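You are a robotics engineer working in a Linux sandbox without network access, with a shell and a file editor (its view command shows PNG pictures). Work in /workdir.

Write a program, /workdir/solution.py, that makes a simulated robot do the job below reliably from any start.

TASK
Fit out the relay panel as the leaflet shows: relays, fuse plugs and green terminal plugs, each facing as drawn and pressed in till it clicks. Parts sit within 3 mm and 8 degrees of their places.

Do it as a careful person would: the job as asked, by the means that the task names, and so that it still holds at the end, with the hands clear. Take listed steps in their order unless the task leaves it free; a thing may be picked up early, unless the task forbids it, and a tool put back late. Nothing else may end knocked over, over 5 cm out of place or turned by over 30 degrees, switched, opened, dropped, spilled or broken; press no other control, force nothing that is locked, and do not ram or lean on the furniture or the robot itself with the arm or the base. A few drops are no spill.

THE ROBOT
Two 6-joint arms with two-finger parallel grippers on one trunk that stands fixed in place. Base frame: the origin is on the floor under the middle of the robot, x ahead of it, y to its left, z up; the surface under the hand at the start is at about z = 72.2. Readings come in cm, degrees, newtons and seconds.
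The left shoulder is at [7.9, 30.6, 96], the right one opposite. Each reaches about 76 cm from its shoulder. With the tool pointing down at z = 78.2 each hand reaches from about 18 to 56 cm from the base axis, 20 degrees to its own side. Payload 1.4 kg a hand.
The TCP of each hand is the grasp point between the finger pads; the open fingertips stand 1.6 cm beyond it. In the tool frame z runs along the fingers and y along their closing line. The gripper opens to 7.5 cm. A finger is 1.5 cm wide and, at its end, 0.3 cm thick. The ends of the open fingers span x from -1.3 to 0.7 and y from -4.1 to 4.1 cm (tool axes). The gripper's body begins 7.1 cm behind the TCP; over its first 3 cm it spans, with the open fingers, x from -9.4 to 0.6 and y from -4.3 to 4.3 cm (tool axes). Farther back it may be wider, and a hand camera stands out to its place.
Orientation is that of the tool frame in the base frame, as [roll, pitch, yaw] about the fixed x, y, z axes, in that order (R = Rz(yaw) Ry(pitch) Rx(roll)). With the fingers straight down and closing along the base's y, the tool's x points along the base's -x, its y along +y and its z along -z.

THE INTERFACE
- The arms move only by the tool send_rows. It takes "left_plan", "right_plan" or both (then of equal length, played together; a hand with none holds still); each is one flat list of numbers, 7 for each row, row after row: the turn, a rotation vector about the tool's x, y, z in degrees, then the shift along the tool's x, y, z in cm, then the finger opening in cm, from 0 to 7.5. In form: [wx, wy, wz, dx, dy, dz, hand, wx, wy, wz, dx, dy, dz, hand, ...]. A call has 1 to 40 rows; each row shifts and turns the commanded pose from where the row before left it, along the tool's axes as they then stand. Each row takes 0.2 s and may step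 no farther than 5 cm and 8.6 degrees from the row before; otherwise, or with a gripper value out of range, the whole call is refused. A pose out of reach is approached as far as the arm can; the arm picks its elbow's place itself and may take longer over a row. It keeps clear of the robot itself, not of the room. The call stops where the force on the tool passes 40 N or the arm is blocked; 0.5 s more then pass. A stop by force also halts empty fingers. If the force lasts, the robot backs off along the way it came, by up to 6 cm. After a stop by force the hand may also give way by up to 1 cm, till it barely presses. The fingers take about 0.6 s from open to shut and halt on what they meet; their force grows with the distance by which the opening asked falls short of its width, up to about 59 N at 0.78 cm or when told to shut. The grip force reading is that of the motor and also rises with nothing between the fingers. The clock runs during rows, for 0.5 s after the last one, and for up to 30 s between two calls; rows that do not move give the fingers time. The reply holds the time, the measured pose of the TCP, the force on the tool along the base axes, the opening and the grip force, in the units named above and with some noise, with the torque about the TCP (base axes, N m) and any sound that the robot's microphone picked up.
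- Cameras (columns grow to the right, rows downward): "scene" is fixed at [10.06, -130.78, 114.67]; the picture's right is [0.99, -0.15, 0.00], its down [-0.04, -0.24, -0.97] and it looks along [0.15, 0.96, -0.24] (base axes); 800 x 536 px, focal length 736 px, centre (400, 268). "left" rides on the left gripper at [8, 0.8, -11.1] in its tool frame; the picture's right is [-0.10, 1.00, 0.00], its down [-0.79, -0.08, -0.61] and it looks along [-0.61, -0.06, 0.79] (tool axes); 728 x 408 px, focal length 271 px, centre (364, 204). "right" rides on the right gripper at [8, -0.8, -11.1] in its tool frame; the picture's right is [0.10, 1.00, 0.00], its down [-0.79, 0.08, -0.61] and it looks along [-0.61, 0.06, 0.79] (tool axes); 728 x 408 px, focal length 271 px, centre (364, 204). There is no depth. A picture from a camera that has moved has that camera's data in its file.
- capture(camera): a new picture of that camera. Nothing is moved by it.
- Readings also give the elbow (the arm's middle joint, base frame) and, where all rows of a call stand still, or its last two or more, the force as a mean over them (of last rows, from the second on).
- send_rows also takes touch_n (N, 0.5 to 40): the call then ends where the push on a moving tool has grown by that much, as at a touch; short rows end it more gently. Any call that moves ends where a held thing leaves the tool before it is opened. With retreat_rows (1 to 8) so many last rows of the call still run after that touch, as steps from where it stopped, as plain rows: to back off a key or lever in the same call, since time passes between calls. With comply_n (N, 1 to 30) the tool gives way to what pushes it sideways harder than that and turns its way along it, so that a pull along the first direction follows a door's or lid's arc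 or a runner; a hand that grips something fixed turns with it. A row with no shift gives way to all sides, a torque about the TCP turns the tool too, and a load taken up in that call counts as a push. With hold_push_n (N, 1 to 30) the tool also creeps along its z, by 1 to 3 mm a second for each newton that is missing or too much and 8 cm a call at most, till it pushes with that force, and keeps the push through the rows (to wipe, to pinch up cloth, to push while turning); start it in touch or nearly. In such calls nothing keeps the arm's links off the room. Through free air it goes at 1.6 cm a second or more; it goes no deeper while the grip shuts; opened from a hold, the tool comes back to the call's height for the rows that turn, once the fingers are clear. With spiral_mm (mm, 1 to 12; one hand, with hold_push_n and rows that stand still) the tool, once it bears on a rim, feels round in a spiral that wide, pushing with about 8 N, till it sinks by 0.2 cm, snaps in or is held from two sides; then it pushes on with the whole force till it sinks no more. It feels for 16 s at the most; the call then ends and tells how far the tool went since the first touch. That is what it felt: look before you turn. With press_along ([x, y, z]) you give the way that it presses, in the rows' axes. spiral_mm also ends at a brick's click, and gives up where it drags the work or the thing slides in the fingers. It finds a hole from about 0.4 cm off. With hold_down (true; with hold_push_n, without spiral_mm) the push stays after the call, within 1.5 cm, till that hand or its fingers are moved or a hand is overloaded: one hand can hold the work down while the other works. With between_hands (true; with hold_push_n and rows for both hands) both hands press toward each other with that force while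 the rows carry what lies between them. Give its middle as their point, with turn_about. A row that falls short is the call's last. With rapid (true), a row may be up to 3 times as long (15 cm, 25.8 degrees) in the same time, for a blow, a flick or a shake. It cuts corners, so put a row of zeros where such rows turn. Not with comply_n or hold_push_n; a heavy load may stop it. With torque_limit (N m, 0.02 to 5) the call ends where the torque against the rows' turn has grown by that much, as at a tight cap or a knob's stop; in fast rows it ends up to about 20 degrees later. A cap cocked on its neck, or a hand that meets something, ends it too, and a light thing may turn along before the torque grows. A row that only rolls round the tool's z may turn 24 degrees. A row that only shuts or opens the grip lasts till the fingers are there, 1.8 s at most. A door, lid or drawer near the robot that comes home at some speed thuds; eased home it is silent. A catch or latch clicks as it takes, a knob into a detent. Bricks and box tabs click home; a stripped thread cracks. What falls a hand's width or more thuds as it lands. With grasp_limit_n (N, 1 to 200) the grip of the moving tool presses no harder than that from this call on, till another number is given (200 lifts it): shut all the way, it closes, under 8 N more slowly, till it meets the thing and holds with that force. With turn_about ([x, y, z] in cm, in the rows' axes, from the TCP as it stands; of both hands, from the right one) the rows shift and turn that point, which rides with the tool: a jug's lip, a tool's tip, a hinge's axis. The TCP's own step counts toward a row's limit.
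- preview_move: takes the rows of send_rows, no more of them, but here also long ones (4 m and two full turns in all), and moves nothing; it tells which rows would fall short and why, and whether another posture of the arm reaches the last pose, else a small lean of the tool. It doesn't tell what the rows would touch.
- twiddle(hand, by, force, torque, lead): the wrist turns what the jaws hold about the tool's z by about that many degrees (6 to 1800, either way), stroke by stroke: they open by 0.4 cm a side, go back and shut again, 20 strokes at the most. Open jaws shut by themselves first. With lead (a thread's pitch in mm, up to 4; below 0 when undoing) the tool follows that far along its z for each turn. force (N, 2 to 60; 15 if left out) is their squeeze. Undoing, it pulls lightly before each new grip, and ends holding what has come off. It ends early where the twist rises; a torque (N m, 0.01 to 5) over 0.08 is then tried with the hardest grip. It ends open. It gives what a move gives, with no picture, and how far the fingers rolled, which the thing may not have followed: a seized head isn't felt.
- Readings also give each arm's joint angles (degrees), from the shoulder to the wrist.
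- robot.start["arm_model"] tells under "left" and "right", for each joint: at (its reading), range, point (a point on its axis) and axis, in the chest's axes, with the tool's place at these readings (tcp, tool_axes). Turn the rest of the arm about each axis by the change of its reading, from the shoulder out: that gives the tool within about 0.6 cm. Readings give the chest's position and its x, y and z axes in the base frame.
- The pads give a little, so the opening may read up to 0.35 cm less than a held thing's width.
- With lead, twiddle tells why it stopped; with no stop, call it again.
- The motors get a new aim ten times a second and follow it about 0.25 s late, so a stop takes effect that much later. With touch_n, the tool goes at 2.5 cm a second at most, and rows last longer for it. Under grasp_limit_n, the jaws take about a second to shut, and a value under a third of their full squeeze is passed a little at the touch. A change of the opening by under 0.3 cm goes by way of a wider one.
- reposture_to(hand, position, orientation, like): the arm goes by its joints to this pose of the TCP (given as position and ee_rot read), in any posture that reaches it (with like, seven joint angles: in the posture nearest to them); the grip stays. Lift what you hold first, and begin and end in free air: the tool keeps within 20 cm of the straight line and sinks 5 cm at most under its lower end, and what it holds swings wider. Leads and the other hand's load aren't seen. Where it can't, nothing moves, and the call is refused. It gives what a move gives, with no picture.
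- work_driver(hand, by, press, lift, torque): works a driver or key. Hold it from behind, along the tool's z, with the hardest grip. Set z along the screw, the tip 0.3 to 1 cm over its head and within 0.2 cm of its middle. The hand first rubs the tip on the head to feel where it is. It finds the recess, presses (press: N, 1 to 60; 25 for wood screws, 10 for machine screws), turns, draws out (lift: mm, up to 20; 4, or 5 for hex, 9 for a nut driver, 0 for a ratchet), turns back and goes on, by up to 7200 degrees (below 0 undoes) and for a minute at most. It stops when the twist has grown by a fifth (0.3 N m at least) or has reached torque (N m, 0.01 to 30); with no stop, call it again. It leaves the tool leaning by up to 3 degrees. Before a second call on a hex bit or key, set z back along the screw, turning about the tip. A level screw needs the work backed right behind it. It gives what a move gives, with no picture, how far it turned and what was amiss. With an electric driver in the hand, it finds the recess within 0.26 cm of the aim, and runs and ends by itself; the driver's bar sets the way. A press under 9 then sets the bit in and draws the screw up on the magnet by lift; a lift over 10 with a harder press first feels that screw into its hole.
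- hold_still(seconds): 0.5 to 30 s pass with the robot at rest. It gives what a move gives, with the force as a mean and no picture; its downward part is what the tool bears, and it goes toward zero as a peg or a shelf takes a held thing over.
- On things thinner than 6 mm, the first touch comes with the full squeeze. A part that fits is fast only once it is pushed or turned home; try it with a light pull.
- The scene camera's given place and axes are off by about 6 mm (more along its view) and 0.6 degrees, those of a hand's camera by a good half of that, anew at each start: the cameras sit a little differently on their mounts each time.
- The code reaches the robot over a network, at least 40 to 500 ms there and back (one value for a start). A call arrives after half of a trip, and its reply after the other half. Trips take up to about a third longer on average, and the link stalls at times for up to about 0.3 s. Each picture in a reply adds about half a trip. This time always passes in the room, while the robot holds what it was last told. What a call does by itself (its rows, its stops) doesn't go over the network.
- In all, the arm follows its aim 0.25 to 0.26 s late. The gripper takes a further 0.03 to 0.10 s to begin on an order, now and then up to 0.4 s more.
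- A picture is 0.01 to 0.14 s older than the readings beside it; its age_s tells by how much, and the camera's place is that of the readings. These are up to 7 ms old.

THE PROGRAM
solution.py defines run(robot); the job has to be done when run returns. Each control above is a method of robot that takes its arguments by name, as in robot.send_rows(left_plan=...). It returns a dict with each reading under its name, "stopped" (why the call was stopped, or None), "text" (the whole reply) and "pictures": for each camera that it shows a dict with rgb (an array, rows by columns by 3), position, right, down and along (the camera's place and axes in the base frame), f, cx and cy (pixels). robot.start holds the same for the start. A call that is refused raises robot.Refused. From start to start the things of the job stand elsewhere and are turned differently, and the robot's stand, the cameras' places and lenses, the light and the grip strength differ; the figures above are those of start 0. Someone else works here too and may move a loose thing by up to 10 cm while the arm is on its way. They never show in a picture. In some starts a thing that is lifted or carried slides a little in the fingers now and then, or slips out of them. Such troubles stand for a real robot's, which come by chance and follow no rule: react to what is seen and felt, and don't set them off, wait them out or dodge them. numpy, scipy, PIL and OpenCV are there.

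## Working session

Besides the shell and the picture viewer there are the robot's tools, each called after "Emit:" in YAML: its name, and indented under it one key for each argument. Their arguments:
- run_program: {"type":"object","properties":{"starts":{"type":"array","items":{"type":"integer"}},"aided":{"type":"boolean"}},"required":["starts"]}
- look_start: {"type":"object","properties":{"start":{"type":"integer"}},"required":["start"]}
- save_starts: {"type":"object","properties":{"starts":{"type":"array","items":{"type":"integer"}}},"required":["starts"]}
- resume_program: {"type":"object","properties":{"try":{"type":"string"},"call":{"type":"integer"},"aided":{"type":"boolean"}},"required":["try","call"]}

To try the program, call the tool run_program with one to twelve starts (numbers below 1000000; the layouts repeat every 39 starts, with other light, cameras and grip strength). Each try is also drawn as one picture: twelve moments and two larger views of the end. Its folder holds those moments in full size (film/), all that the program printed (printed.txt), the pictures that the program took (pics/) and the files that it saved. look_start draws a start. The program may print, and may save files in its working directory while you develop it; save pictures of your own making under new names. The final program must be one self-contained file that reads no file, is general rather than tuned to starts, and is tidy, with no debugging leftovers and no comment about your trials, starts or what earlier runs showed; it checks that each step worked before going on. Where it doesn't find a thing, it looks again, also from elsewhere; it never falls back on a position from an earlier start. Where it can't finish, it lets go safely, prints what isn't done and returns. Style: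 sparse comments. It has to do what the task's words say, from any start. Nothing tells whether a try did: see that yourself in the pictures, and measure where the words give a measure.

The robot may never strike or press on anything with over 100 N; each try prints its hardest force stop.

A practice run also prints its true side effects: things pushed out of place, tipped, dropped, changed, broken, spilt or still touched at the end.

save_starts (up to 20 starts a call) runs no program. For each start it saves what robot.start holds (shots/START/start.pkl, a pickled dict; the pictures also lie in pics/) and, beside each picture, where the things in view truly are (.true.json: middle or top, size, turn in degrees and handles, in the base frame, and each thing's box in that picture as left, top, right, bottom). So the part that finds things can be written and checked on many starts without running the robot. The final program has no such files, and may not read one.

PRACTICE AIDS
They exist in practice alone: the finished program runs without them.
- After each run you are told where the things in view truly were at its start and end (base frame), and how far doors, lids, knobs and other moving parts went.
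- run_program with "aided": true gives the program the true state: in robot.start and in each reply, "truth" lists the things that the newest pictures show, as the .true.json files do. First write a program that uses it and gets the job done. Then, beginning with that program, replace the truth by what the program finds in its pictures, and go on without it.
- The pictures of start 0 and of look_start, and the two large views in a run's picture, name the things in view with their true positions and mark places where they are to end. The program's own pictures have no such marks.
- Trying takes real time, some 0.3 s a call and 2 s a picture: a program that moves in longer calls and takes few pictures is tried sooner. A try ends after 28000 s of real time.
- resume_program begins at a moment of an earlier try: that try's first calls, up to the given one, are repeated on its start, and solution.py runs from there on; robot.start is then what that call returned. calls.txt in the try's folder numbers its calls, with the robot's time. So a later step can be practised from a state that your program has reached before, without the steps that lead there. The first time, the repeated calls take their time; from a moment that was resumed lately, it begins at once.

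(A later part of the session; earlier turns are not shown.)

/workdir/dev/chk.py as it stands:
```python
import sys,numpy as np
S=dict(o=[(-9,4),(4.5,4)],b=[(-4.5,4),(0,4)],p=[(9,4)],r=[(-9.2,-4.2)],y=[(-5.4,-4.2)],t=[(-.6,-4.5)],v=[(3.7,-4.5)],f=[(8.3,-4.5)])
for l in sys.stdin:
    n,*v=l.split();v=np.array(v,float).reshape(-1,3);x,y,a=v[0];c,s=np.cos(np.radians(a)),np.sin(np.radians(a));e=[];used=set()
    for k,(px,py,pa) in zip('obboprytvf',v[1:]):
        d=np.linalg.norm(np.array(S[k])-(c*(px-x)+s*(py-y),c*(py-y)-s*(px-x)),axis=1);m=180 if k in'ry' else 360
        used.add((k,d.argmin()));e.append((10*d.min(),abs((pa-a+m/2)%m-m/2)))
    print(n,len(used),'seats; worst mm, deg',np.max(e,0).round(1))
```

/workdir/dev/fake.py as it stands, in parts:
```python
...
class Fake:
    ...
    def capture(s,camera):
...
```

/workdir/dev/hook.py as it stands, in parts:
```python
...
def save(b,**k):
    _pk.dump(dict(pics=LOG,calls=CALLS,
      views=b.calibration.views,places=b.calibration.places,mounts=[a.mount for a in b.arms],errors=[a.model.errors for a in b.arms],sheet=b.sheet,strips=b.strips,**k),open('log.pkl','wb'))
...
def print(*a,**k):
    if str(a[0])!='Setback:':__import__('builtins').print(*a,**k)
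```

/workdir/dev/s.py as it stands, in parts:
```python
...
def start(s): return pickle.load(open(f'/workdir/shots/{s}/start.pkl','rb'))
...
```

View /tmp/m7823.png

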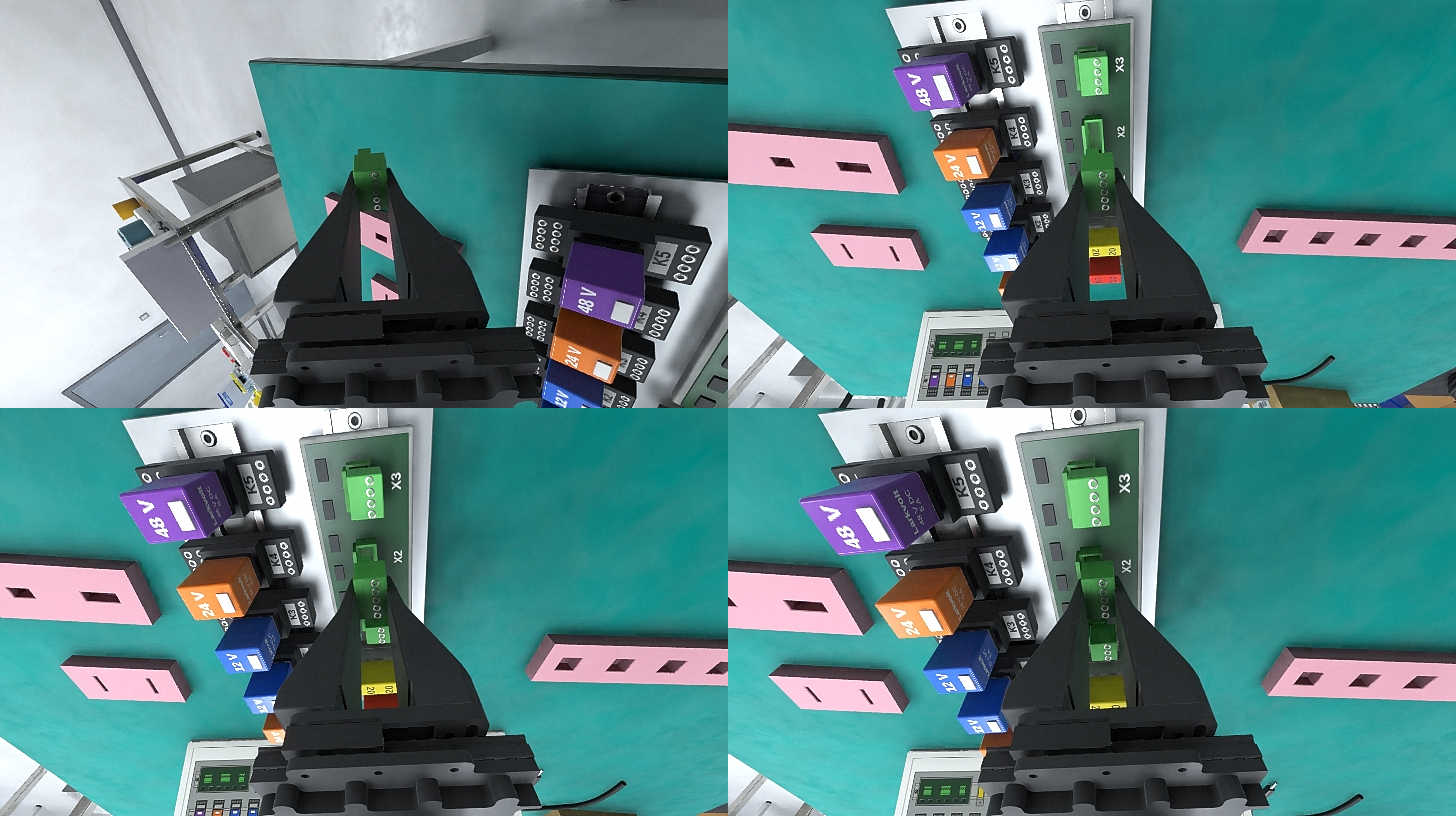

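Emit:
run_program:
  starts: [7834,7836,7837,120345,233871,348112,451907,566230,674518,789003,812766,954321]

```text
start 7834: the program ran to its end; ended at 771 s after 430 calls; force stops 0; side effects: none; picture: runs/035_start7834/film.png
truly, at the start (base frame, cm): relay panel middle [43.2, 13.2, 74.2], turned -2.0 degrees; orange relay middle [41.6, 30.1, 74.4], turned -116.0 degrees; blue relay middle [52.9, 46.9, 75.1], turned -89.0 degrees; blue relay middle [63.5, 21.3, 74.4], turned 97.0 degrees; orange relay middle [61.3, 31.1, 74.4], turned 74.0 degrees; purple relay middle [61.8, 0.7, 74.4], turned -27.0 degrees; red fuse plug middle [36.2, -13.4, 72.8], turned -26.0 degrees; yellow fuse plug middle [42.7, -3.6, 72.8], turned 97.0 degrees; three way terminal plug middle [34.0, -21.7, 73.0], turned -6.0 degrees; five way terminal plug middle [55.0, -28.5, 73.0], turned 116.0 degrees; four way terminal plug middle [50.4, -1.6, 73.0], turned 137.0 degrees; relay strip middle [53.1, 36.6, 72.9], turned -89.0 degrees; plug strip middle [47.5, -19.5, 72.9], turned -90.0 degrees; fuse strip middle [58.5, -16.5, 72.9], turned -90.0 degrees
truly, at the end (base frame, cm): relay panel middle [43.2, 13.2, 74.2], turned -2.0 degrees; orange relay middle [47.9, 17.1, 77.7], turned -2.0 degrees; blue relay middle [38.9, 17.3, 77.7], turned -1.0 degrees; blue relay middle [43.3, 17.2, 77.7], turned -1.0 degrees; orange relay middle [34.4, 17.5, 77.7], turned -1.0 degrees; purple relay middle [52.3, 16.9, 77.7], turned -2.0 degrees; red fuse plug middle [33.9, 9.3, 76.8], turned -1.0 degrees; yellow fuse plug middle [37.7, 9.2, 76.8], turned -1.0 degrees; three way terminal plug middle [42.5, 8.7, 76.3], turned -1.0 degrees; five way terminal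 plug middle [46.8, 8.6, 76.3], turned -1.0 degrees; four way terminal plug middle [51.4, 8.5, 76.3], turned -1.0 degrees; relay strip middle [53.1, 36.6, 72.9], turned -89.0 degrees; plug strip middle [47.5, -19.5, 72.9], turned -90.0 degrees
All parts have clicked in.

start 7836: the program ran to its end; ended at 868 s after 490 calls; force stops 0; side effects: none; picture: runs/035_start7836/film.png
truly, at the start (base frame, cm): relay panel middle [44.3, -3.4, 74.2], turned 15.0 degrees; orange relay middle [36.9, 18.7, 74.4], turned 51.0 degrees; blue relay middle [47.0, 36.9, 75.1], turned -90.0 degrees; blue relay middle [40.5, 24.4, 74.4], turned 75.0 degrees; orange relay middle [58.0, 16.6, 74.4], turned 17.0 degrees; purple relay middle [31.8, 16.2, 74.4], turned 94.0 degrees; red fuse plug middle [35.3, -30.5, 72.8], turned 49.0 degrees; yellow fuse plug middle [48.7, -40.7, 72.8], turned 19.0 degrees; three way terminal plug middle [66.0, -36.7, 73.0], turned 68.0 degrees; five way terminal plug middle [30.7, -25.6, 73.0], turned -11.0 degrees; four way terminal plug middle [30.9, -40.6, 73.0], turned -29.0 degrees; plug strip middle [42.5, -29.5, 72.9], turned -90.0 degrees; fuse strip middle [53.5, -26.5, 72.9], turned -90.0 degrees; relay strip middle [47.0, 26.5, 72.9], turned -90.0 degrees; leaflet middle [76.1, -5.8, 85.5], turned -105.0 degrees
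truly, at the end (base frame, cm): relay panel middle [44.3, -3.4, 74.2], turned 15.0 degrees; orange relay middle [47.5, 1.6, 77.7], turned 16.0 degrees; blue relay middle [43.2, 0.5, 77.7], turned 16.0 degrees; blue relay middle [38.9, -0.7, 77.7], turned 15.0 degrees; orange relay middle [34.6, -1.9, 77.7], turned 16.0 degrees; purple relay middle [51.9, 2.8, 77.7], turned 14.0 degrees; red fuse plug middle [36.5, -9.8, 76.8], turned 15.0 degrees; yellow fuse plug middle [40.1, -8.8, 76.8], turned 15.0 degrees; three way terminal plug middle [44.8, -7.9, 76.3], turned 15.0 degrees; five way terminal plug middle [49.0, -6.7, 76.3], turned 15.0 degrees; four way terminal plug middle [53.4, -5.5, 76.3], turned 15.0 degrees; plug strip middle [42.5, -29.5, 72.9], turned -90.0 degrees; relay strip middle [47.0, 26.5, 72.9], turned -90.0 degrees; fuse strip middle [53.5, -26.5, 72.9], turned -90.0 degrees
Setback: the part is no longer there
All parts have clicked in.

start 7837: the program ran to its end; ended at 867 s after 453 calls; force stops 0; side effects: none; picture: runs/035_start7837/film.png
truly, at the start (base frame, cm): relay panel middle [48.0, 3.7, 74.2], turned -87.0 degrees; orange relay middle [36.1, 25.7, 74.4], turned 80.0 degrees; blue relay middle [51.4, 42.9, 75.1], turned -100.0 degrees; blue relay middle [34.2, 11.1, 74.4], turned -92.0 degrees; orange relay middle [63.4, 18.0, 74.4], turned 30.0 degrees; purple relay middle [29.4, 16.0, 74.4], turned -84.0 degrees; red fuse plug middle [56.9, -34.5, 72.8], turned -61.0 degrees; yellow fuse plug middle [60.6, -8.6, 72.8], turned -179.0 degrees; three way terminal plug middle [52.8, -14.0, 73.0], turned 18.0 degrees; five way terminal plug middle [32.4, -24.4, 73.0], turned 27.0 degrees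; four way terminal plug middle [31.1, 4.8, 73.0], turned -110.0 degrees; relay strip middle [49.6, 32.6, 72.9], turned -100.0 degrees; plug strip middle [42.5, -24.5, 72.9], turned -90.0 degrees; fuse strip middle [53.5, -21.5, 72.9], turned -90.0 degrees
truly, at the end (base frame, cm): relay panel middle [47.2, 1.0, 74.2], turned -87.0 degrees; orange relay middle [50.7, 10.2, 77.7], turned -87.0 degrees; blue relay middle [51.1, 1.2, 77.7], turned -87.0 degrees; blue relay middle [50.9, 5.7, 77.7], turned -88.0 degrees; orange relay middle [51.4, -3.4, 77.7], turned -88.0 degrees; purple relay middle [51.6, -7.7, 77.7], turned -87.0 degrees; red fuse plug middle [42.5, 10.0, 76.8], turned 93.0 degrees; yellow fuse plug middle [42.7, 6.2, 76.8], turned 93.0 degrees; three way terminal plug middle [42.7, 1.4, 76.3], turned -87.0 degrees; five way terminal plug middle [42.9, -2.9, 76.3], turned -87.0 degrees; four way terminal plug middle [43.1, -7.5, 76.3], turned -87.0 degrees; relay strip middle [49.6, 32.6, 72.9], turned -100.0 degrees; plug strip middle [42.5, -24.5, 72.9], turned -90.0 degrees; fuse strip middle [53.5, -21.5, 72.9], turned -90.0 degrees
Setback: no room to change hands
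Setback: no room to change hands
Setback: no room to change hands
All parts have clicked in.

start 120345: the program ran to its end; ended at 850 s after 471 calls; force stops 0; side effects: none; picture: runs/035_start120345/film.png
truly, at the start (base frame, cm): relay panel middle [54.5, 7.0, 74.2], turned -90.0 degrees; orange relay middle [37.4, 9.5, 74.4], turned -160.0 degrees; blue relay middle [55.1, 46.6, 75.1], turned -80.0 degrees; blue relay middle [39.4, 41.4, 74.4], turned -159.0 degrees; orange relay middle [38.9, 21.1, 74.4], turned -117.0 degrees; purple relay middle [44.3, 30.3, 74.4], turned 30.0 degrees; red fuse plug middle [41.9, -18.1, 72.8], turned 30.0 degrees; yellow fuse plug middle [68.1, -10.8, 72.8], turned 176.0 degrees; three way terminal plug middle [42.5, -8.8, 73.0], turned 54.0 degrees; five way terminal plug middle [38.7, -16.5, 73.0], turned 74.0 degrees; four way terminal plug middle [36.7, -24.2, 73.0], turned -121.0 degrees; relay strip middle [56.9, 36.4, 72.9], turned -80.0 degrees; plug strip middle [47.5, -19.5, 72.9], turned -90.0 degrees; fuse strip middle [58.5, -16.5, 72.9], turned -90.0 degrees
truly, at the end (base frame, cm): relay panel middle [54.5, 7.0, 74.2], turned -90.0 degrees; orange relay middle [58.5, 16.0, 77.7], turned -90.0 degrees; blue relay middle [58.4, 11.5, 77.8], turned -92.0 degrees; blue relay middle [58.5, 7.0, 77.7], turned -90.0 degrees; orange relay middle [58.4, 2.5, 77.7], turned -89.0 degrees; purple relay middle [58.4, -2.0, 77.7], turned -91.0 degrees; red fuse plug middle [50.3, 16.2, 76.8], turned 89.0 degrees; yellow fuse plug middle [50.3, 12.4, 76.8], turned 90.0 degrees; three way terminal plug middle [50.0, 7.6, 76.3], turned -90.0 degrees; five way terminal plug middle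 [50.0, 3.3, 76.3], turned -89.0 degrees; four way terminal plug middle [50.0, -1.3, 76.3], turned -91.0 degrees; plug strip middle [47.5, -19.5, 72.9], turned -90.0 degrees; relay strip middle [56.9, 36.4, 72.9], turned -80.0 degrees
Setback: the part is no longer there
All parts have clicked in.

start 233871: the program ran to its end; ended at 912 s after 475 calls; force stops 0; side effects: none; picture: runs/035_start233871/film.png
truly, at the start (base frame, cm): relay panel middle [40.0, -3.1, 74.2], turned -88.0 degrees; orange relay middle [19.6, 26.5, 74.4], turned -139.0 degrees; blue relay middle [34.9, 39.1, 75.1], turned -94.0 degrees; blue relay middle [53.8, 20.0, 74.4], turned -26.0 degrees; orange relay middle [27.0, 10.6, 74.4], turned 5.0 degrees; purple relay middle [43.6, 21.7, 74.4], turned 35.0 degrees; red fuse plug middle [52.0, -34.6, 72.8], turned -159.0 degrees; yellow fuse plug middle [24.5, -36.1, 72.8], turned 54.0 degrees; three way terminal plug middle [50.9, -42.8, 73.0], turned 115.0 degrees; five way terminal plug middle [38.8, -29.0, 73.1], turned 65.0 degrees; four way terminal plug middle [25.4, -29.6, 73.0], turned 22.0 degrees; plug strip middle [32.5, -29.5, 72.9], turned -90.0 degrees; fuse strip middle [43.5, -26.5, 72.9], turned -90.0 degrees; relay strip middle [34.2, 28.7, 72.9], turned -94.0 degrees; leaflet middle [64.7, -5.3, 85.5], turned -85.0 degrees; banana plug middle [64.9, 27.4, 72.6], turned -175.0 degrees
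truly, at the end (base frame, cm): relay panel middle [40.0, -3.1, 74.2], turned -88.0 degrees; orange relay middle [43.8, 6.0, 77.7], turned -88.0 degrees; blue relay middle [44.0, -2.9, 77.7], turned -88.0 degrees; blue relay middle [43.9, 1.5, 77.8], turned -88.0 degrees; orange relay middle [44.1, -7.4, 77.7], turned -88.0 degrees; purple relay middle [44.3, -11.9, 77.7], turned -88.0 degrees; red fuse plug middle [35.5, 6.0, 76.8], turned 92.0 degrees; yellow fuse plug middle [35.6, 2.2, 76.8], turned 91.0 degrees; three way terminal plug middle [35.5, -2.6, 76.3], turned -89.0 degrees; five way terminal plug middle [35.6, -6.9, 76.3], turned -88.0 degrees; four way terminal plug middle [35.8, -11.5, 76.3], turned -88.0 degrees; relay strip middle [34.2, 28.7, 72.9], turned -94.0 degrees; plug strip middle [32.5, -29.5, 72.9], turned -90.0 degrees; fuse strip middle [43.5, -26.5, 72.9], turned -90.0 degrees
Setback: the grasp missed
All parts have clicked in.

start 348112: the program ran to its end; ended at 841 s after 456 calls; force stops 0; side effects: none; picture: runs/035_start348112/film.png
truly, at the start (base frame, cm): relay panel middle [48.0, 3.7, 74.2], turned -87.0 degrees; orange relay middle [36.1, 25.7, 74.4], turned 80.0 degrees; blue relay middle [51.4, 42.9, 75.1], turned -100.0 degrees; blue relay middle [34.2, 11.1, 74.4], turned -92.0 degrees; orange relay middle [63.4, 18.0, 74.4], turned 30.0 degrees; purple relay middle [29.4, 16.0, 74.4], turned -84.0 degrees; red fuse plug middle [56.9, -34.5, 72.8], turned -61.0 degrees; yellow fuse plug middle [60.6, -8.6, 72.8], turned -179.0 degrees; three way terminal plug middle [52.8, -14.0, 73.0], turned 18.0 degrees; five way terminal plug middle [32.4, -24.4, 73.0], turned 27.0 degrees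; four way terminal plug middle [31.1, 4.8, 73.0], turned -110.0 degrees; relay strip middle [49.6, 32.6, 72.9], turned -100.0 degrees; plug strip middle [42.5, -24.5, 72.9], turned -90.0 degrees; fuse strip middle [53.5, -21.5, 72.9], turned -90.0 degrees
truly, at the end (base frame, cm): relay panel middle [48.0, 3.7, 74.2], turned -87.0 degrees; orange relay middle [51.5, 12.9, 77.7], turned -87.0 degrees; blue relay middle [51.9, 3.9, 77.7], turned -86.0 degrees; blue relay middle [51.7, 8.4, 77.7], turned -87.0 degrees; orange relay middle [52.2, -0.5, 77.7], turned -87.0 degrees; purple relay middle [52.4, -5.0, 77.7], turned -88.0 degrees; red fuse plug middle [43.3, 12.7, 76.8], turned 93.0 degrees; yellow fuse plug middle [43.5, 8.9, 76.8], turned 93.0 degrees; three way terminal plug middle [43.5, 4.1, 76.3], turned -87.0 degrees; five way terminal plug middle [43.7, -0.2, 76.3], turned -86.0 degrees; four way terminal plug middle [43.9, -4.8, 76.3], turned -87.0 degrees; plug strip middle [42.5, -24.5, 72.9], turned -90.0 degrees; relay strip middle [49.6, 32.7, 72.9], turned -100.0 degrees; fuse strip middle [53.5, -21.5, 72.9], turned -90.0 degrees
Setback: the part is no longer there
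All parts have clicked in.

start 451907: the program ran to its end; ended at 934 s after 520 calls; force stops 1, the hardest at 40 N; side effects: none; picture: runs/035_start451907/film.png
truly, at the start (base frame, cm): relay panel middle [46.9, 11.3, 74.2], turned 91.0 degrees; orange relay middle [47.6, 37.0, 74.4], turned 58.0 degrees; blue relay middle [66.5, 51.7, 75.1], turned -116.0 degrees; blue relay middle [65.3, 20.6, 74.4], turned -108.0 degrees; orange relay middle [39.1, 47.6, 74.4], turned -92.0 degrees; purple relay middle [47.2, 29.9, 74.4], turned -131.0 degrees; red fuse plug middle [57.8, -16.7, 72.8], turned -178.0 degrees; yellow fuse plug middle [58.9, -4.1, 72.8], turned -109.0 degrees; three way terminal plug middle [39.0, -17.3, 73.0], turned 22.0 degrees; five way terminal plug middle [65.1, -20.3, 73.0], turned 25.0 degrees; four way terminal plug middle [35.4, 0.6, 73.0], turned 170.0 degrees; plug strip middle [47.5, -14.5, 72.9], turned -90.0 degrees
truly, at the end (base frame, cm): relay panel middle [46.9, 11.3, 74.2], turned 91.0 degrees; orange relay middle [42.8, 15.8, 77.7], turned 91.0 degrees; blue relay middle [43.0, 6.7, 77.7], turned 91.0 degrees; blue relay middle [42.9, 11.2, 77.7], turned 92.0 degrees; orange relay middle [43.1, 2.3, 77.7], turned 91.0 degrees; purple relay middle [42.8, 20.3, 77.7], turned 91.0 degrees; red fuse plug middle [51.3, 2.2, 76.8], turned 91.0 degrees; yellow fuse plug middle [51.3, 6.0, 76.8], turned 91.0 degrees; three way terminal plug middle [51.4, 10.8, 76.3], turned 91.0 degrees; five way terminal plug middle [51.3, 15.1, 76.3], turned 91.0 degrees; four way terminal plug middle [51.2, 19.7, 76.3], turned 91.0 degrees; plug strip middle [47.5, -14.5, 72.9], turned -90.0 degrees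; relay strip middle [60.6, 42.3, 72.9], turned -112.0 degrees
Setback: out of reach
Setback: out of reach
Setback: stopped in row 5 (right hand): the force on the tool passed its limit at 40 N (the readings are from after the stop); the commanded pose is now the measured one
All parts have clicked in.

start 566230: the program ran to its end; ended at 846 s after 421 calls; force stops 0; side effects: none; picture: runs/035_start566230/film.png
truly, at the start (base frame, cm): relay panel middle [40.0, 8.6, 74.2], turned -91.0 degrees; orange relay middle [21.5, 15.6, 74.4], turned 136.0 degrees; blue relay middle [38.5, 47.8, 75.1], turned -91.0 degrees; blue relay middle [31.7, 40.3, 74.4], turned 7.0 degrees; orange relay middle [28.8, 27.0, 74.4], turned 97.0 degrees; purple relay middle [21.5, 28.5, 74.4], turned -176.0 degrees; red fuse plug middle [41.6, -25.7, 72.8], turned -118.0 degrees; yellow fuse plug middle [42.2, -9.6, 72.8], turned -57.0 degrees; three way terminal plug middle [20.2, -14.0, 73.0], turned -78.0 degrees; five way terminal plug middle [26.8, -32.8, 73.0], turned -67.0 degrees; four way terminal plug middle [26.8, -8.1, 73.0], turned 47.0 degrees; relay strip middle [38.2, 37.4, 72.9], turned -91.0 degrees; plug strip middle [32.5, -19.5, 72.9], turned -90.0 degrees; fuse strip middle [43.5, -16.5, 72.9], turned -90.0 degrees; leaflet middle [64.8, 6.7, 85.5], turned -83.0 degrees; banana plug middle [66.2, 33.1, 72.6], turned -165.0 degrees
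truly, at the end (base frame, cm): relay panel middle [40.0, 8.6, 74.2], turned -91.0 degrees; orange relay middle [44.1, 17.5, 77.7], turned -90.0 degrees; blue relay middle [44.0, 13.1, 77.7], turned -91.0 degrees; blue relay middle [44.0, 8.5, 77.7], turned -90.0 degrees; orange relay middle [44.0, 4.0, 77.7], turned -90.0 degrees; purple relay middle [43.9, -0.5, 77.7], turned -91.0 degrees; red fuse plug middle [35.9, 17.8, 76.8], turned 90.0 degrees; yellow fuse plug middle [35.8, 14.0, 76.8], turned 90.0 degrees; three way terminal plug middle [35.6, 9.2, 76.3], turned -90.0 degrees; five way terminal plug middle [35.5, 4.9, 76.3], turned -90.0 degrees; four way terminal plug middle [35.5, 0.3, 76.3], turned -91.0 degrees; relay strip middle [38.2, 37.4, 72.9], turned -91.0 degrees; plug strip middle [32.5, -19.5, 72.9], turned -90.0 degrees; fuse strip middle [43.5, -16.5, 72.9], turned -90.0 degrees
All parts have clicked in.

start 674518: the program ran to its end; ended at 919 s after 506 calls; force stops 0; side effects: none; picture: runs/035_start674518/film.png
truly, at the start (base frame, cm): relay panel middle [38.9, -9.3, 74.2], turned -89.0 degrees; orange relay middle [21.0, 0.0, 74.4], turned 62.0 degrees; blue relay middle [23.0, 32.1, 75.1], turned -67.0 degrees; blue relay middle [23.1, -12.3, 74.4], turned -131.0 degrees; orange relay middle [47.3, 21.5, 74.4], turned -21.0 degrees; purple relay middle [43.0, 11.8, 74.4], turned 60.0 degrees; red fuse plug middle [48.6, -34.6, 73.3], turned -177.0 degrees; yellow fuse plug middle [22.2, -18.7, 72.8], turned 2.0 degrees; three way terminal plug middle [45.4, -43.8, 73.0], turned 143.0 degrees; five way terminal plug middle [22.5, -29.9, 73.0], turned 178.0 degrees; four way terminal plug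 middle [27.4, -25.7, 73.0], turned 115.0 degrees; plug strip middle [32.5, -34.5, 72.9], turned -90.0 degrees; fuse strip middle [45.0, -34.2, 72.9], turned -87.0 degrees; relay strip middle [27.1, 22.6, 72.9], turned -67.0 degrees; leaflet middle [61.7, -7.4, 85.5], turned -88.0 degrees
truly, at the end (base frame, cm): relay panel middle [38.9, -9.3, 74.2], turned -89.0 degrees; orange relay middle [43.0, -13.6, 77.7], turned -89.0 degrees; blue relay middle [42.8, -4.6, 77.7], turned -89.0 degrees; blue relay middle [42.9, -9.1, 77.7], turned -88.0 degrees; orange relay middle [42.6, -0.1, 77.7], turned -88.0 degrees; purple relay middle [43.1, -18.2, 77.7], turned -89.0 degrees; red fuse plug middle [34.5, -0.2, 76.8], turned -88.0 degrees; yellow fuse plug middle [34.6, -4.0, 76.8], turned 92.0 degrees; three way terminal plug middle [34.4, -8.8, 76.3], turned -88.0 degrees; five way terminal plug middle [34.5, -13.1, 76.3], turned -89.0 degrees; four way terminal plug middle [34.6, -17.7, 76.3], turned -90.0 degrees; plug strip middle [32.5, -34.5, 72.9], turned -90.0 degrees; relay strip middle [27.1, 22.6, 72.9], turned -67.0 degrees; fuse strip middle [44.9, -34.3, 72.9], turned -87.0 degrees
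All parts have clicked in.

start 789003: the program ran to its end; ended at 749 s after 430 calls; force stops 0; side effects: none; picture: runs/035_start789003/film.png
truly, at the start (base frame, cm): relay panel middle [49.9, -3.3, 74.2], turned -87.0 degrees; orange relay middle [31.7, 11.5, 74.4], turned -97.0 degrees; blue relay middle [45.4, 40.1, 75.1], turned -91.0 degrees; blue relay middle [36.8, 0.7, 74.4], turned -14.0 degrees; orange relay middle [54.7, 15.7, 74.4], turned -53.0 degrees; purple relay middle [61.6, 20.3, 74.4], turned -52.0 degrees; red fuse plug middle [61.1, -20.4, 72.8], turned 165.0 degrees; yellow fuse plug middle [29.8, -35.4, 72.8], turned -79.0 degrees; three way terminal plug middle [33.2, -5.8, 73.0], turned 117.0 degrees; five way terminal plug middle [45.6, -19.5, 73.5], turned -72.0 degrees; four way terminal plug middle [55.9, -20.0, 73.0], turned 4.0 degrees; plug strip middle [42.5, -29.5, 72.9], turned -90.0 degrees; relay strip middle [45.3, 29.7, 72.9], turned -91.0 degrees; fuse strip middle [53.5, -26.5, 72.9], turned -90.0 degrees
truly, at the end (base frame, cm): relay panel middle [49.9, -3.3, 74.2], turned -87.0 degrees; orange relay middle [54.1, -7.5, 77.7], turned -86.0 degrees; blue relay middle [53.6, 1.5, 77.7], turned -87.0 degrees; blue relay middle [53.9, -3.0, 77.7], turned -87.0 degrees; orange relay middle [53.4, 6.0, 77.7], turned -88.0 degrees; purple relay middle [54.4, -12.1, 77.7], turned -86.0 degrees; red fuse plug middle [45.2, 5.7, 76.8], turned 93.0 degrees; yellow fuse plug middle [45.4, 1.9, 76.8], turned 93.0 degrees; three way terminal plug middle [45.4, -2.9, 76.3], turned -87.0 degrees; five way terminal plug middle [45.6, -7.2, 76.3], turned -87.0 degrees; four way terminal plug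 middle [45.9, -11.8, 76.3], turned -86.0 degrees; relay strip middle [45.3, 29.7, 72.9], turned -91.0 degrees; plug strip middle [42.5, -29.5, 72.9], turned -90.0 degrees; fuse strip middle [53.5, -26.5, 72.9], turned -90.0 degrees
All parts have clicked in.

start 812766: the program ran to its end; ended at 782 s after 432 calls; force stops 0; side effects: none; picture: runs/035_start812766/film.png
truly, at the start (base frame, cm): relay panel middle [44.5, 7.0, 74.2], turned -90.0 degrees; orange relay middle [58.7, 29.2, 74.4], turned 120.0 degrees; blue relay middle [43.8, 47.1, 75.1], turned -92.0 degrees; blue relay middle [34.5, 30.4, 74.4], turned -63.0 degrees; orange relay middle [36.8, 35.5, 74.4], turned -108.0 degrees; purple relay middle [24.2, 16.0, 74.4], turned -36.0 degrees; red fuse plug middle [50.7, -27.1, 72.8], turned -108.0 degrees; yellow fuse plug middle [28.2, -30.9, 72.8], turned -34.0 degrees; three way terminal plug middle [55.2, -12.4, 73.0], turned 49.0 degrees; five way terminal plug middle [27.8, 10.7, 73.0], turned -75.0 degrees; four way terminal plug middle [32.3, -10.6, 73.0], turned -7.0 degrees; plug strip middle [37.5, -19.5, 72.9], turned -90.0 degrees; relay strip middle [43.5, 36.7, 72.9], turned -92.0 degrees; fuse strip middle [48.5, -16.5, 72.9], turned -90.0 degrees
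truly, at the end (base frame, cm): relay panel middle [44.5, 7.0, 74.2], turned -90.0 degrees; orange relay middle [48.5, 2.5, 77.7], turned -90.0 degrees; blue relay middle [48.5, 7.0, 77.7], turned -90.0 degrees; blue relay middle [48.5, 11.5, 77.7], turned -90.0 degrees; orange relay middle [48.5, 16.0, 77.7], turned -90.0 degrees; purple relay middle [48.5, -2.0, 77.7], turned -90.0 degrees; red fuse plug middle [40.4, 16.2, 76.8], turned 90.0 degrees; yellow fuse plug middle [40.3, 12.4, 76.8], turned 90.0 degrees; three way terminal plug middle [40.0, 7.6, 76.3], turned -90.0 degrees; five way terminal plug middle [40.0, 3.3, 76.3], turned -91.0 degrees; four way terminal plug middle [40.0, -1.3, 76.3], turned -90.0 degrees; relay strip middle [43.5, 36.6, 72.9], turned -92.0 degrees; plug strip middle [37.5, -19.5, 72.9], turned -90.0 degrees; fuse strip middle [48.5, -16.5, 72.9], turned -90.0 degrees
All parts have clicked in.

start 954321: the program ran to its end; ended at 969 s after 481 calls; force stops 0; side effects: none; picture: runs/035_start954321/film.png
truly, at the start (base frame, cm): relay panel middle [54.5, 7.0, 74.2], turned -90.0 degrees; orange relay middle [37.4, 9.5, 74.4], turned -160.0 degrees; blue relay middle [55.1, 46.6, 75.1], turned -80.0 degrees; blue relay middle [39.4, 41.4, 74.4], turned -159.0 degrees; orange relay middle [38.9, 21.1, 74.4], turned -117.0 degrees; purple relay middle [44.3, 30.3, 74.4], turned 30.0 degrees; red fuse plug middle [41.9, -18.1, 72.8], turned 30.0 degrees; yellow fuse plug middle [68.1, -10.8, 72.8], turned 176.0 degrees; three way terminal plug middle [42.5, -8.8, 73.0], turned 54.0 degrees; five way terminal plug middle [38.7, -16.5, 73.0], turned 74.0 degrees; four way terminal plug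 middle [36.7, -24.2, 73.0], turned -121.0 degrees; relay strip middle [56.9, 36.4, 72.9], turned -80.0 degrees; plug strip middle [47.5, -19.5, 72.9], turned -90.0 degrees
truly, at the end (base frame, cm): relay panel middle [60.4, 4.9, 74.2], turned -96.0 degrees; orange relay middle [65.3, 13.4, 77.7], turned -96.0 degrees; blue relay middle [64.8, 9.0, 77.7], turned -95.0 degrees; blue relay middle [64.3, 4.5, 77.7], turned -95.0 degrees; orange relay middle [63.8, 0.0, 77.7], turned -96.0 degrees; purple relay middle [63.4, -4.4, 77.7], turned -97.0 degrees; red fuse plug middle [57.3, 14.5, 76.8], turned 84.0 degrees; yellow fuse plug middle [56.9, 10.7, 76.8], turned 83.0 degrees; three way terminal plug middle [56.0, 6.0, 76.3], turned -97.0 degrees; five way terminal plug middle [55.5, 1.7, 76.3], turned -97.0 degrees; four way terminal plug middle [55.0, -2.9, 76.3], turned -96.0 degrees; plug strip middle [47.5, -19.5, 72.9], turned -90.0 degrees; relay strip middle [56.9, 36.4, 72.9], turned -80.0 degrees
All parts have clicked in.
```

```bash
cd /workdir; python3 dev/chk.py <<'E'
7834 43.2 13.2 -2 47.9 17.1 -2 38.9 17.3 -1 43.3 17.2 -1 34.4 17.5 -1 52.3 16.9 -2 33.9 9.3 -1 37.7 9.2 -1 42.5 8.7 -1 46.8 8.6 -1 51.4 8.5 -1
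7836 44.3 -3.4 15 47.5 1.6 16 43.2 0.5 16 38.9 -0.7 15 34.6 -1.9 16 51.9 2.8 14 36.5 -9.8 15 40.1 -8.8 15 44.8 -7.9 15 49.0 -6.7 15 53.4 -5.5 15
7837 47.2 1.0 -87 50.7 10.2 -87 51.1 1.2 -87 50.9 5.7 -88 51.4 -3.4 -88 51.6 -7.7 -87 42.5 10.0 93 42.7 6.2 93 42.7 1.4 -87 42.9 -2.9 -87 43.1 -7.5 -87
120345 54.5 7.0 -90 58.5 16.0 -90 58.4 11.5 -92 58.5 7.0 -90 58.4 2.5 -89 58.4 -2.0 -91 50.3 16.2 89 50.3 12.4 90 50.0 7.6 -90 50.0 3.3 -89 50.0 -1.3 -91
233871 40.0 -3.1 -88 43.8 6.0 -88 44.0 -2.9 -88 43.9 1.5 -88 44.1 -7.4 -88 44.3 -11.9 -88 35.5 6.0 92 35.6 2.2 91 35.5 -2.6 -89 35.6 -6.9 -88 35.8 -11.5 -88
348112 48.0 3.7 -87 51.5 12.9 -87 51.9 3.9 -86 51.7 8.4 -87 52.2 -0.5 -87 52.4 -5.0 -88 43.3 12.7 93 43.5 8.9 93 43.5 4.1 -87 43.7 -0.2 -86 43.9 -4.8 -87
451907 46.9 11.3 91 42.8 15.8 91 43.0 6.7 91 42.9 11.2 92 43.1 2.3 91 42.8 20.3 91 51.3 2.2 91 51.3 6.0 91 51.4 10.8 91 51.3 15.1 91 51.2 19.7 91
566230 40.0 8.6 -91 44.1 17.5 -90 44.0 13.1 -91 44.0 8.5 -90 44.0 4.0 -90 43.9 -0.5 -91 35.9 17.8 90 35.8 14.0 90 35.6 9.2 -90 35.5 4.9 -90 35.5 0.3 -91
674518 38.9 -9.3 -89 43.0 -13.6 -89 42.8 -4.6 -89 42.9 -9.1 -88 42.6 -0.1 -88 43.1 -18.2 -89 34.5 -0.2 -88 34.6 -4.0 92 34.4 -8.8 -88 34.5 -13.1 -89 34.6 -17.7 -90
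789003 49.9 -3.3 -87 54.1 -7.5 -86 53.6 1.5 -87 53.9 -3.0 -87 53.4 6.0 -88 54.4 -12.1 -86 45.2 5.7 93 45.4 1.9 93 45.4 -2.9 -87 45.6 -7.2 -87 45.9 -11.8 -86
812766 44.5 7.0 -90 48.5 2.5 -90 48.5 7.0 -90 48.5 11.5 -90 48.5 16.0 -90 48.5 -2.0 -90 40.4 16.2 90 40.3 12.4 90 40.0 7.6 -90 40.0 3.3 -91 40.0 -1.3 -90
954321 60.4 4.9 -96 65.3 13.4 -96 64.8 9.0 -95 64.3 4.5 -95 63.8 0.0 -96 63.4 -4.4 -97 57.3 14.5 84 56.9 10.7 83 56.0 6.0 -97 55.5 1.7 -97 55.0 -2.9 -96
E
echo; grep -n -v -E "send_rows$|capture$" runs/035_start451907/calls.txt | cut -c1-200; ls runs/035_start451907/film; ls runs/035_start954321/film; ls runs/035_start451907/pics | grep png | sed 's/.png//' | tr '\n' ' '; python3 -c "print(451907%39, 954321%39)"
```

```text
7834 10 seats; worst mm, deg [1.1 1. ]
7836 10 seats; worst mm, deg [1.3 1. ]
7837 10 seats; worst mm, deg [1.2 1. ]
120345 10 seats; worst mm, deg [1. 2.]
233871 10 seats; worst mm, deg [1.2 1. ]
348112 10 seats; worst mm, deg [1. 1.]
451907 10 seats; worst mm, deg [1.1 1. ]
566230 10 seats; worst mm, deg [1.6 1. ]
674518 10 seats; worst mm, deg [1.9 1. ]
789003 10 seats; worst mm, deg [1.1 1. ]
812766 10 seats; worst mm, deg [1. 1.]
954321 10 seats; worst mm, deg [1.2 1. ]

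1:1 1.1 s reposture_to
2:2 2.3 s reposture_to
40:40 83.3 s reposture_to
54:54 123.0 s reposture_to
58:58 134.5 s reposture_to
236:236 434.9 s reposture_to
265:265 484.2 s reposture_to
283:283 510.2 s reposture_to
328:328 586.5 s reposture_to
344:344 611.6 s reposture_to
389:389 696.5 s reposture_to
403:403 721.1 s reposture_to
430:430 769.3 s reposture_to
444:444 795.0 s reposture_to
453:453 817.8 s reposture_to
506:506 908.8 s reposture_to
520:520 934.0 s reposture_to
00_0s.png
01_52s.png
02_77s.png
03_118s.png
04_160s.png
05_231s.png
06_290s.png
07_414s.png
08_514s.png
09_706s.png
10_828s.png
11_934s.png
00_0s.png
01_26s.png
02_72s.png
03_104s.png
04_153s.png
05_236s.png
06_299s.png
07_413s.png
08_513s.png
09_637s.png
10_873s.png
11_969s.png
000_left 000_right 000_scene 004_left 007_left 009_left 011_left 014_left 016_left 019_right 021_right 023_right 026_right 029_right 031_right 034_left 037_left 040_left 042_left 045_left 048_left 054_right 056_right 059_right 062_right 065_right 068_right 073_left 078_left 080_left 086_left 088_left 090_left 093_left 095_left 097_left 100_left 108_left 110_left 117_left 119_left 121_left 124_left 126_left 128_left 130_left 133_left 140_left 143_left 148_left 150_left 153_left 155_left 157_left 165_left 167_left 170_left 177_left 180_left 187_left 189_left 192_left 197_left 199_left 201_left 204_left 206_left 208_left 216_left 218_left 220_left 224_left 227_left 231_left 233_left 239_left 242_left 249_left 251_left 256_left 259_left 261_left 263_left 265_left 275_right 277_right 286_right 289_right 292_left 294_left 295_right 304_left 307_left 309_left 311_left 313_left 315_left 325_right 327_right 335_right 337_right 345_right 347_right 352_right 354_right 357_left 359_left 360_right 371_left 373_left 375_left 377_left 379_left 389_right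 391_right 393_right 400_right 402_right 409_right 411_right 416_right 419_right 422_left 424_left 425_right 435_left 437_left 439_left 442_left 451_right 453_right 460_right 463_right 466_left 468_left 469_right 478_left 480_left 482_left 484_left 494_right 496_right 498_right 505_right 507_right 518_right 520_right 527_right 529_right 531_right 539_right 541_right 544_left 546_left 547_right 557_left 559_left 562_left 564_left 14 30
```

View /workdir/runs/035_start451907/film.png

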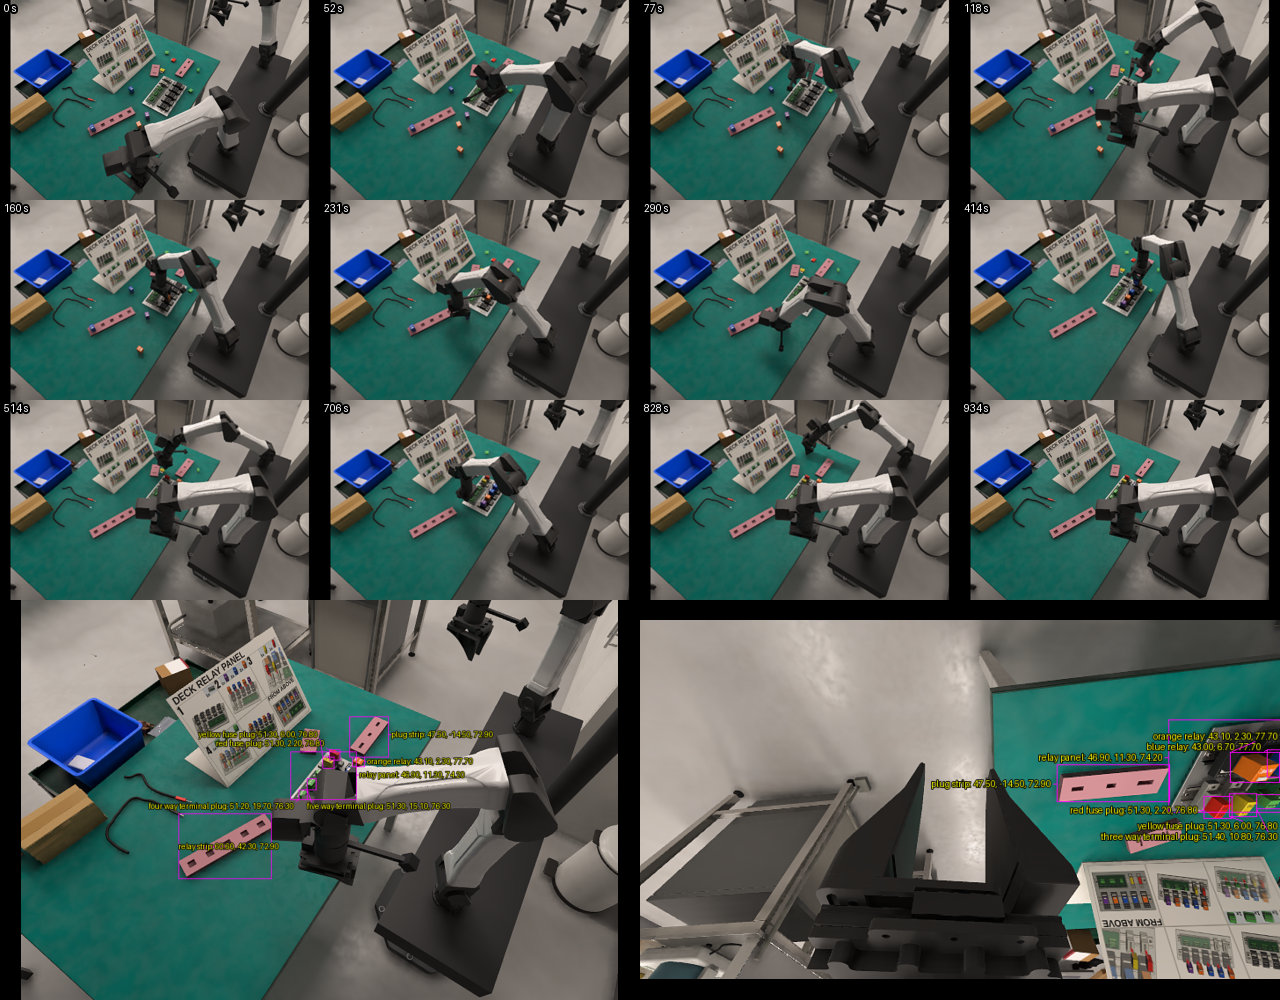

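```bash
cd /workdir; sed -n 440,475p runs/035_start451907/calls.txt | awk '{printf "%s %s %s | ", $1,$2,$4} END{print ""}'; for n in 494 496 498 505 507 518; do echo $n $(cat runs/035_start451907/pics/${n}_right.json); done; python3 - <<'E'
from PIL import Image
d='runs/035_start451907/pics/'
fs=['494_right','496_right','498_right','505_right','507_right','518_right']
ims=[Image.open(d+f+'.png') for f in fs]
W,H=ims[0].size
o=Image.new('RGB',(2*W,3*H))
for i,m in enumerate(ims):o.paste(m,((i%2)*W,(i//2)*H))
o.save('/tmp/m451.png')
E
```

```text
440 787.5 send_rows | 441 789.0 send_rows | 442 790.6 send_rows | 443 794.1 send_rows | 444 795.0 reposture_to | 445 798.4 send_rows | 446 798.7 capture | 447 804.4 send_rows | 448 804.5 capture | 449 813.9 send_rows | 450 814.0 capture | 451 815.4 send_rows | 452 817.0 send_rows | 453 817.8 reposture_to | 454 819.1 send_rows | 455 820.5 send_rows | 456 822.4 send_rows | 457 822.5 capture | 458 826.2 send_rows | 459 826.3 capture | 460 827.8 send_rows | 461 830.1 send_rows | 462 832.3 send_rows | 463 833.8 send_rows | 464 836.0 send_rows | 465 838.4 send_rows | 466 840.7 send_rows | 467 842.3 send_rows | 468 844.2 send_rows | 469 844.3 capture | 470 847.5 send_rows | 471 847.6 capture | 472 849.0 send_rows | 473 850.4 send_rows | 474 851.3 send_rows | 475 852.7 send_rows | 
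494 {"position": [54.22, -27.36, 86.92], "right": [-0.7041, 0.6726, -0.2278], "down": [0.1734, 0.4739, 0.8633], "along": [0.6886, 0.5683, -0.4503], "f": 271.2, "cx": 364.0, "cy": 204.0, "age_s": 0.023}
496 {"position": [61.57, -17.99, 92.25], "right": [0.9591, -0.1502, 0.2402], "down": [-0.2437, -0.8695, 0.4298], "along": [0.1443, -0.4707, -0.8704], "f": 271.2, "cx": 364.0, "cy": 204.0, "age_s": 0.021}
498 {"position": [52.87, -27.3, 80.24], "right": [-0.4751, 0.8795, -0.0301], "down": [0.1619, 0.121, 0.9794], "along": [0.8649, 0.4604, -0.1999], "f": 271.2, "cx": 364.0, "cy": 204.0, "age_s": 0.038}
505 {"position": [55.9, -30.29, 86.59], "right": [-0.8055, 0.5457, -0.2311], "down": [0.0727, 0.478, 0.8754], "along": [0.588, 0.6883, -0.4247], "f": 271.2, "cx": 364.0, "cy": 204.0, "age_s": 0.025}
507 {"position": [52.88, -27.15, 80.81], "right": [-0.4819, 0.8756, -0.0334], "down": [0.1545, 0.1225, 0.9804], "along": [0.8625, 0.4673, -0.1943], "f": 271.2, "cx": 364.0, "cy": 204.0, "age_s": 0.021}
518 {"position": [53.06, -26.94, 81.54], "right": [-0.4651, 0.8844, -0.0394], "down": [0.1541, 0.1247, 0.9802], "along": [0.8717, 0.4498, -0.1943], "f": 271.2, "cx": 364.0, "cy": 204.0, "age_s": 0.039}
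```

View /tmp/m451.png

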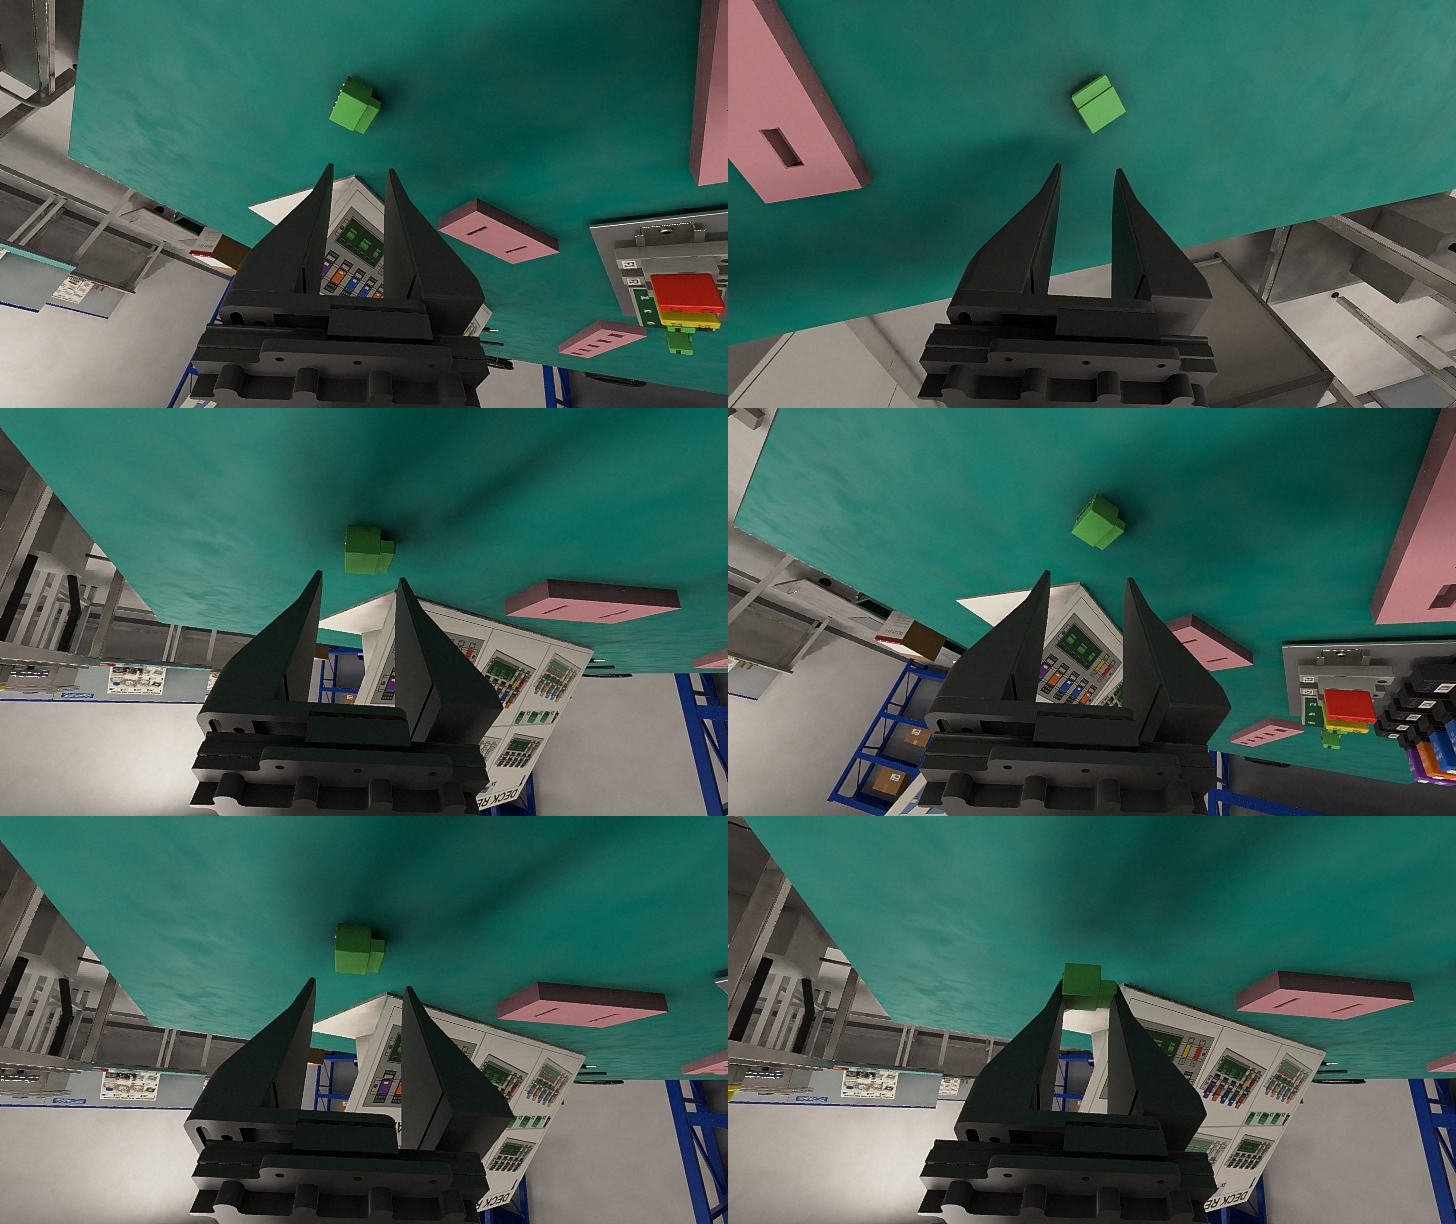

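```bash
cd /workdir; cat > solution.py <<'E'
def run(robot):
    print(robot.start['text'][:1300])
    print(robot.start.get('heard'))
    robot.capture(camera='right'); robot.capture(camera='scene')
    r=robot.hold_still(seconds=1); print(r['right_position'], r['right_force'])
E
```

```text
(no output)
```

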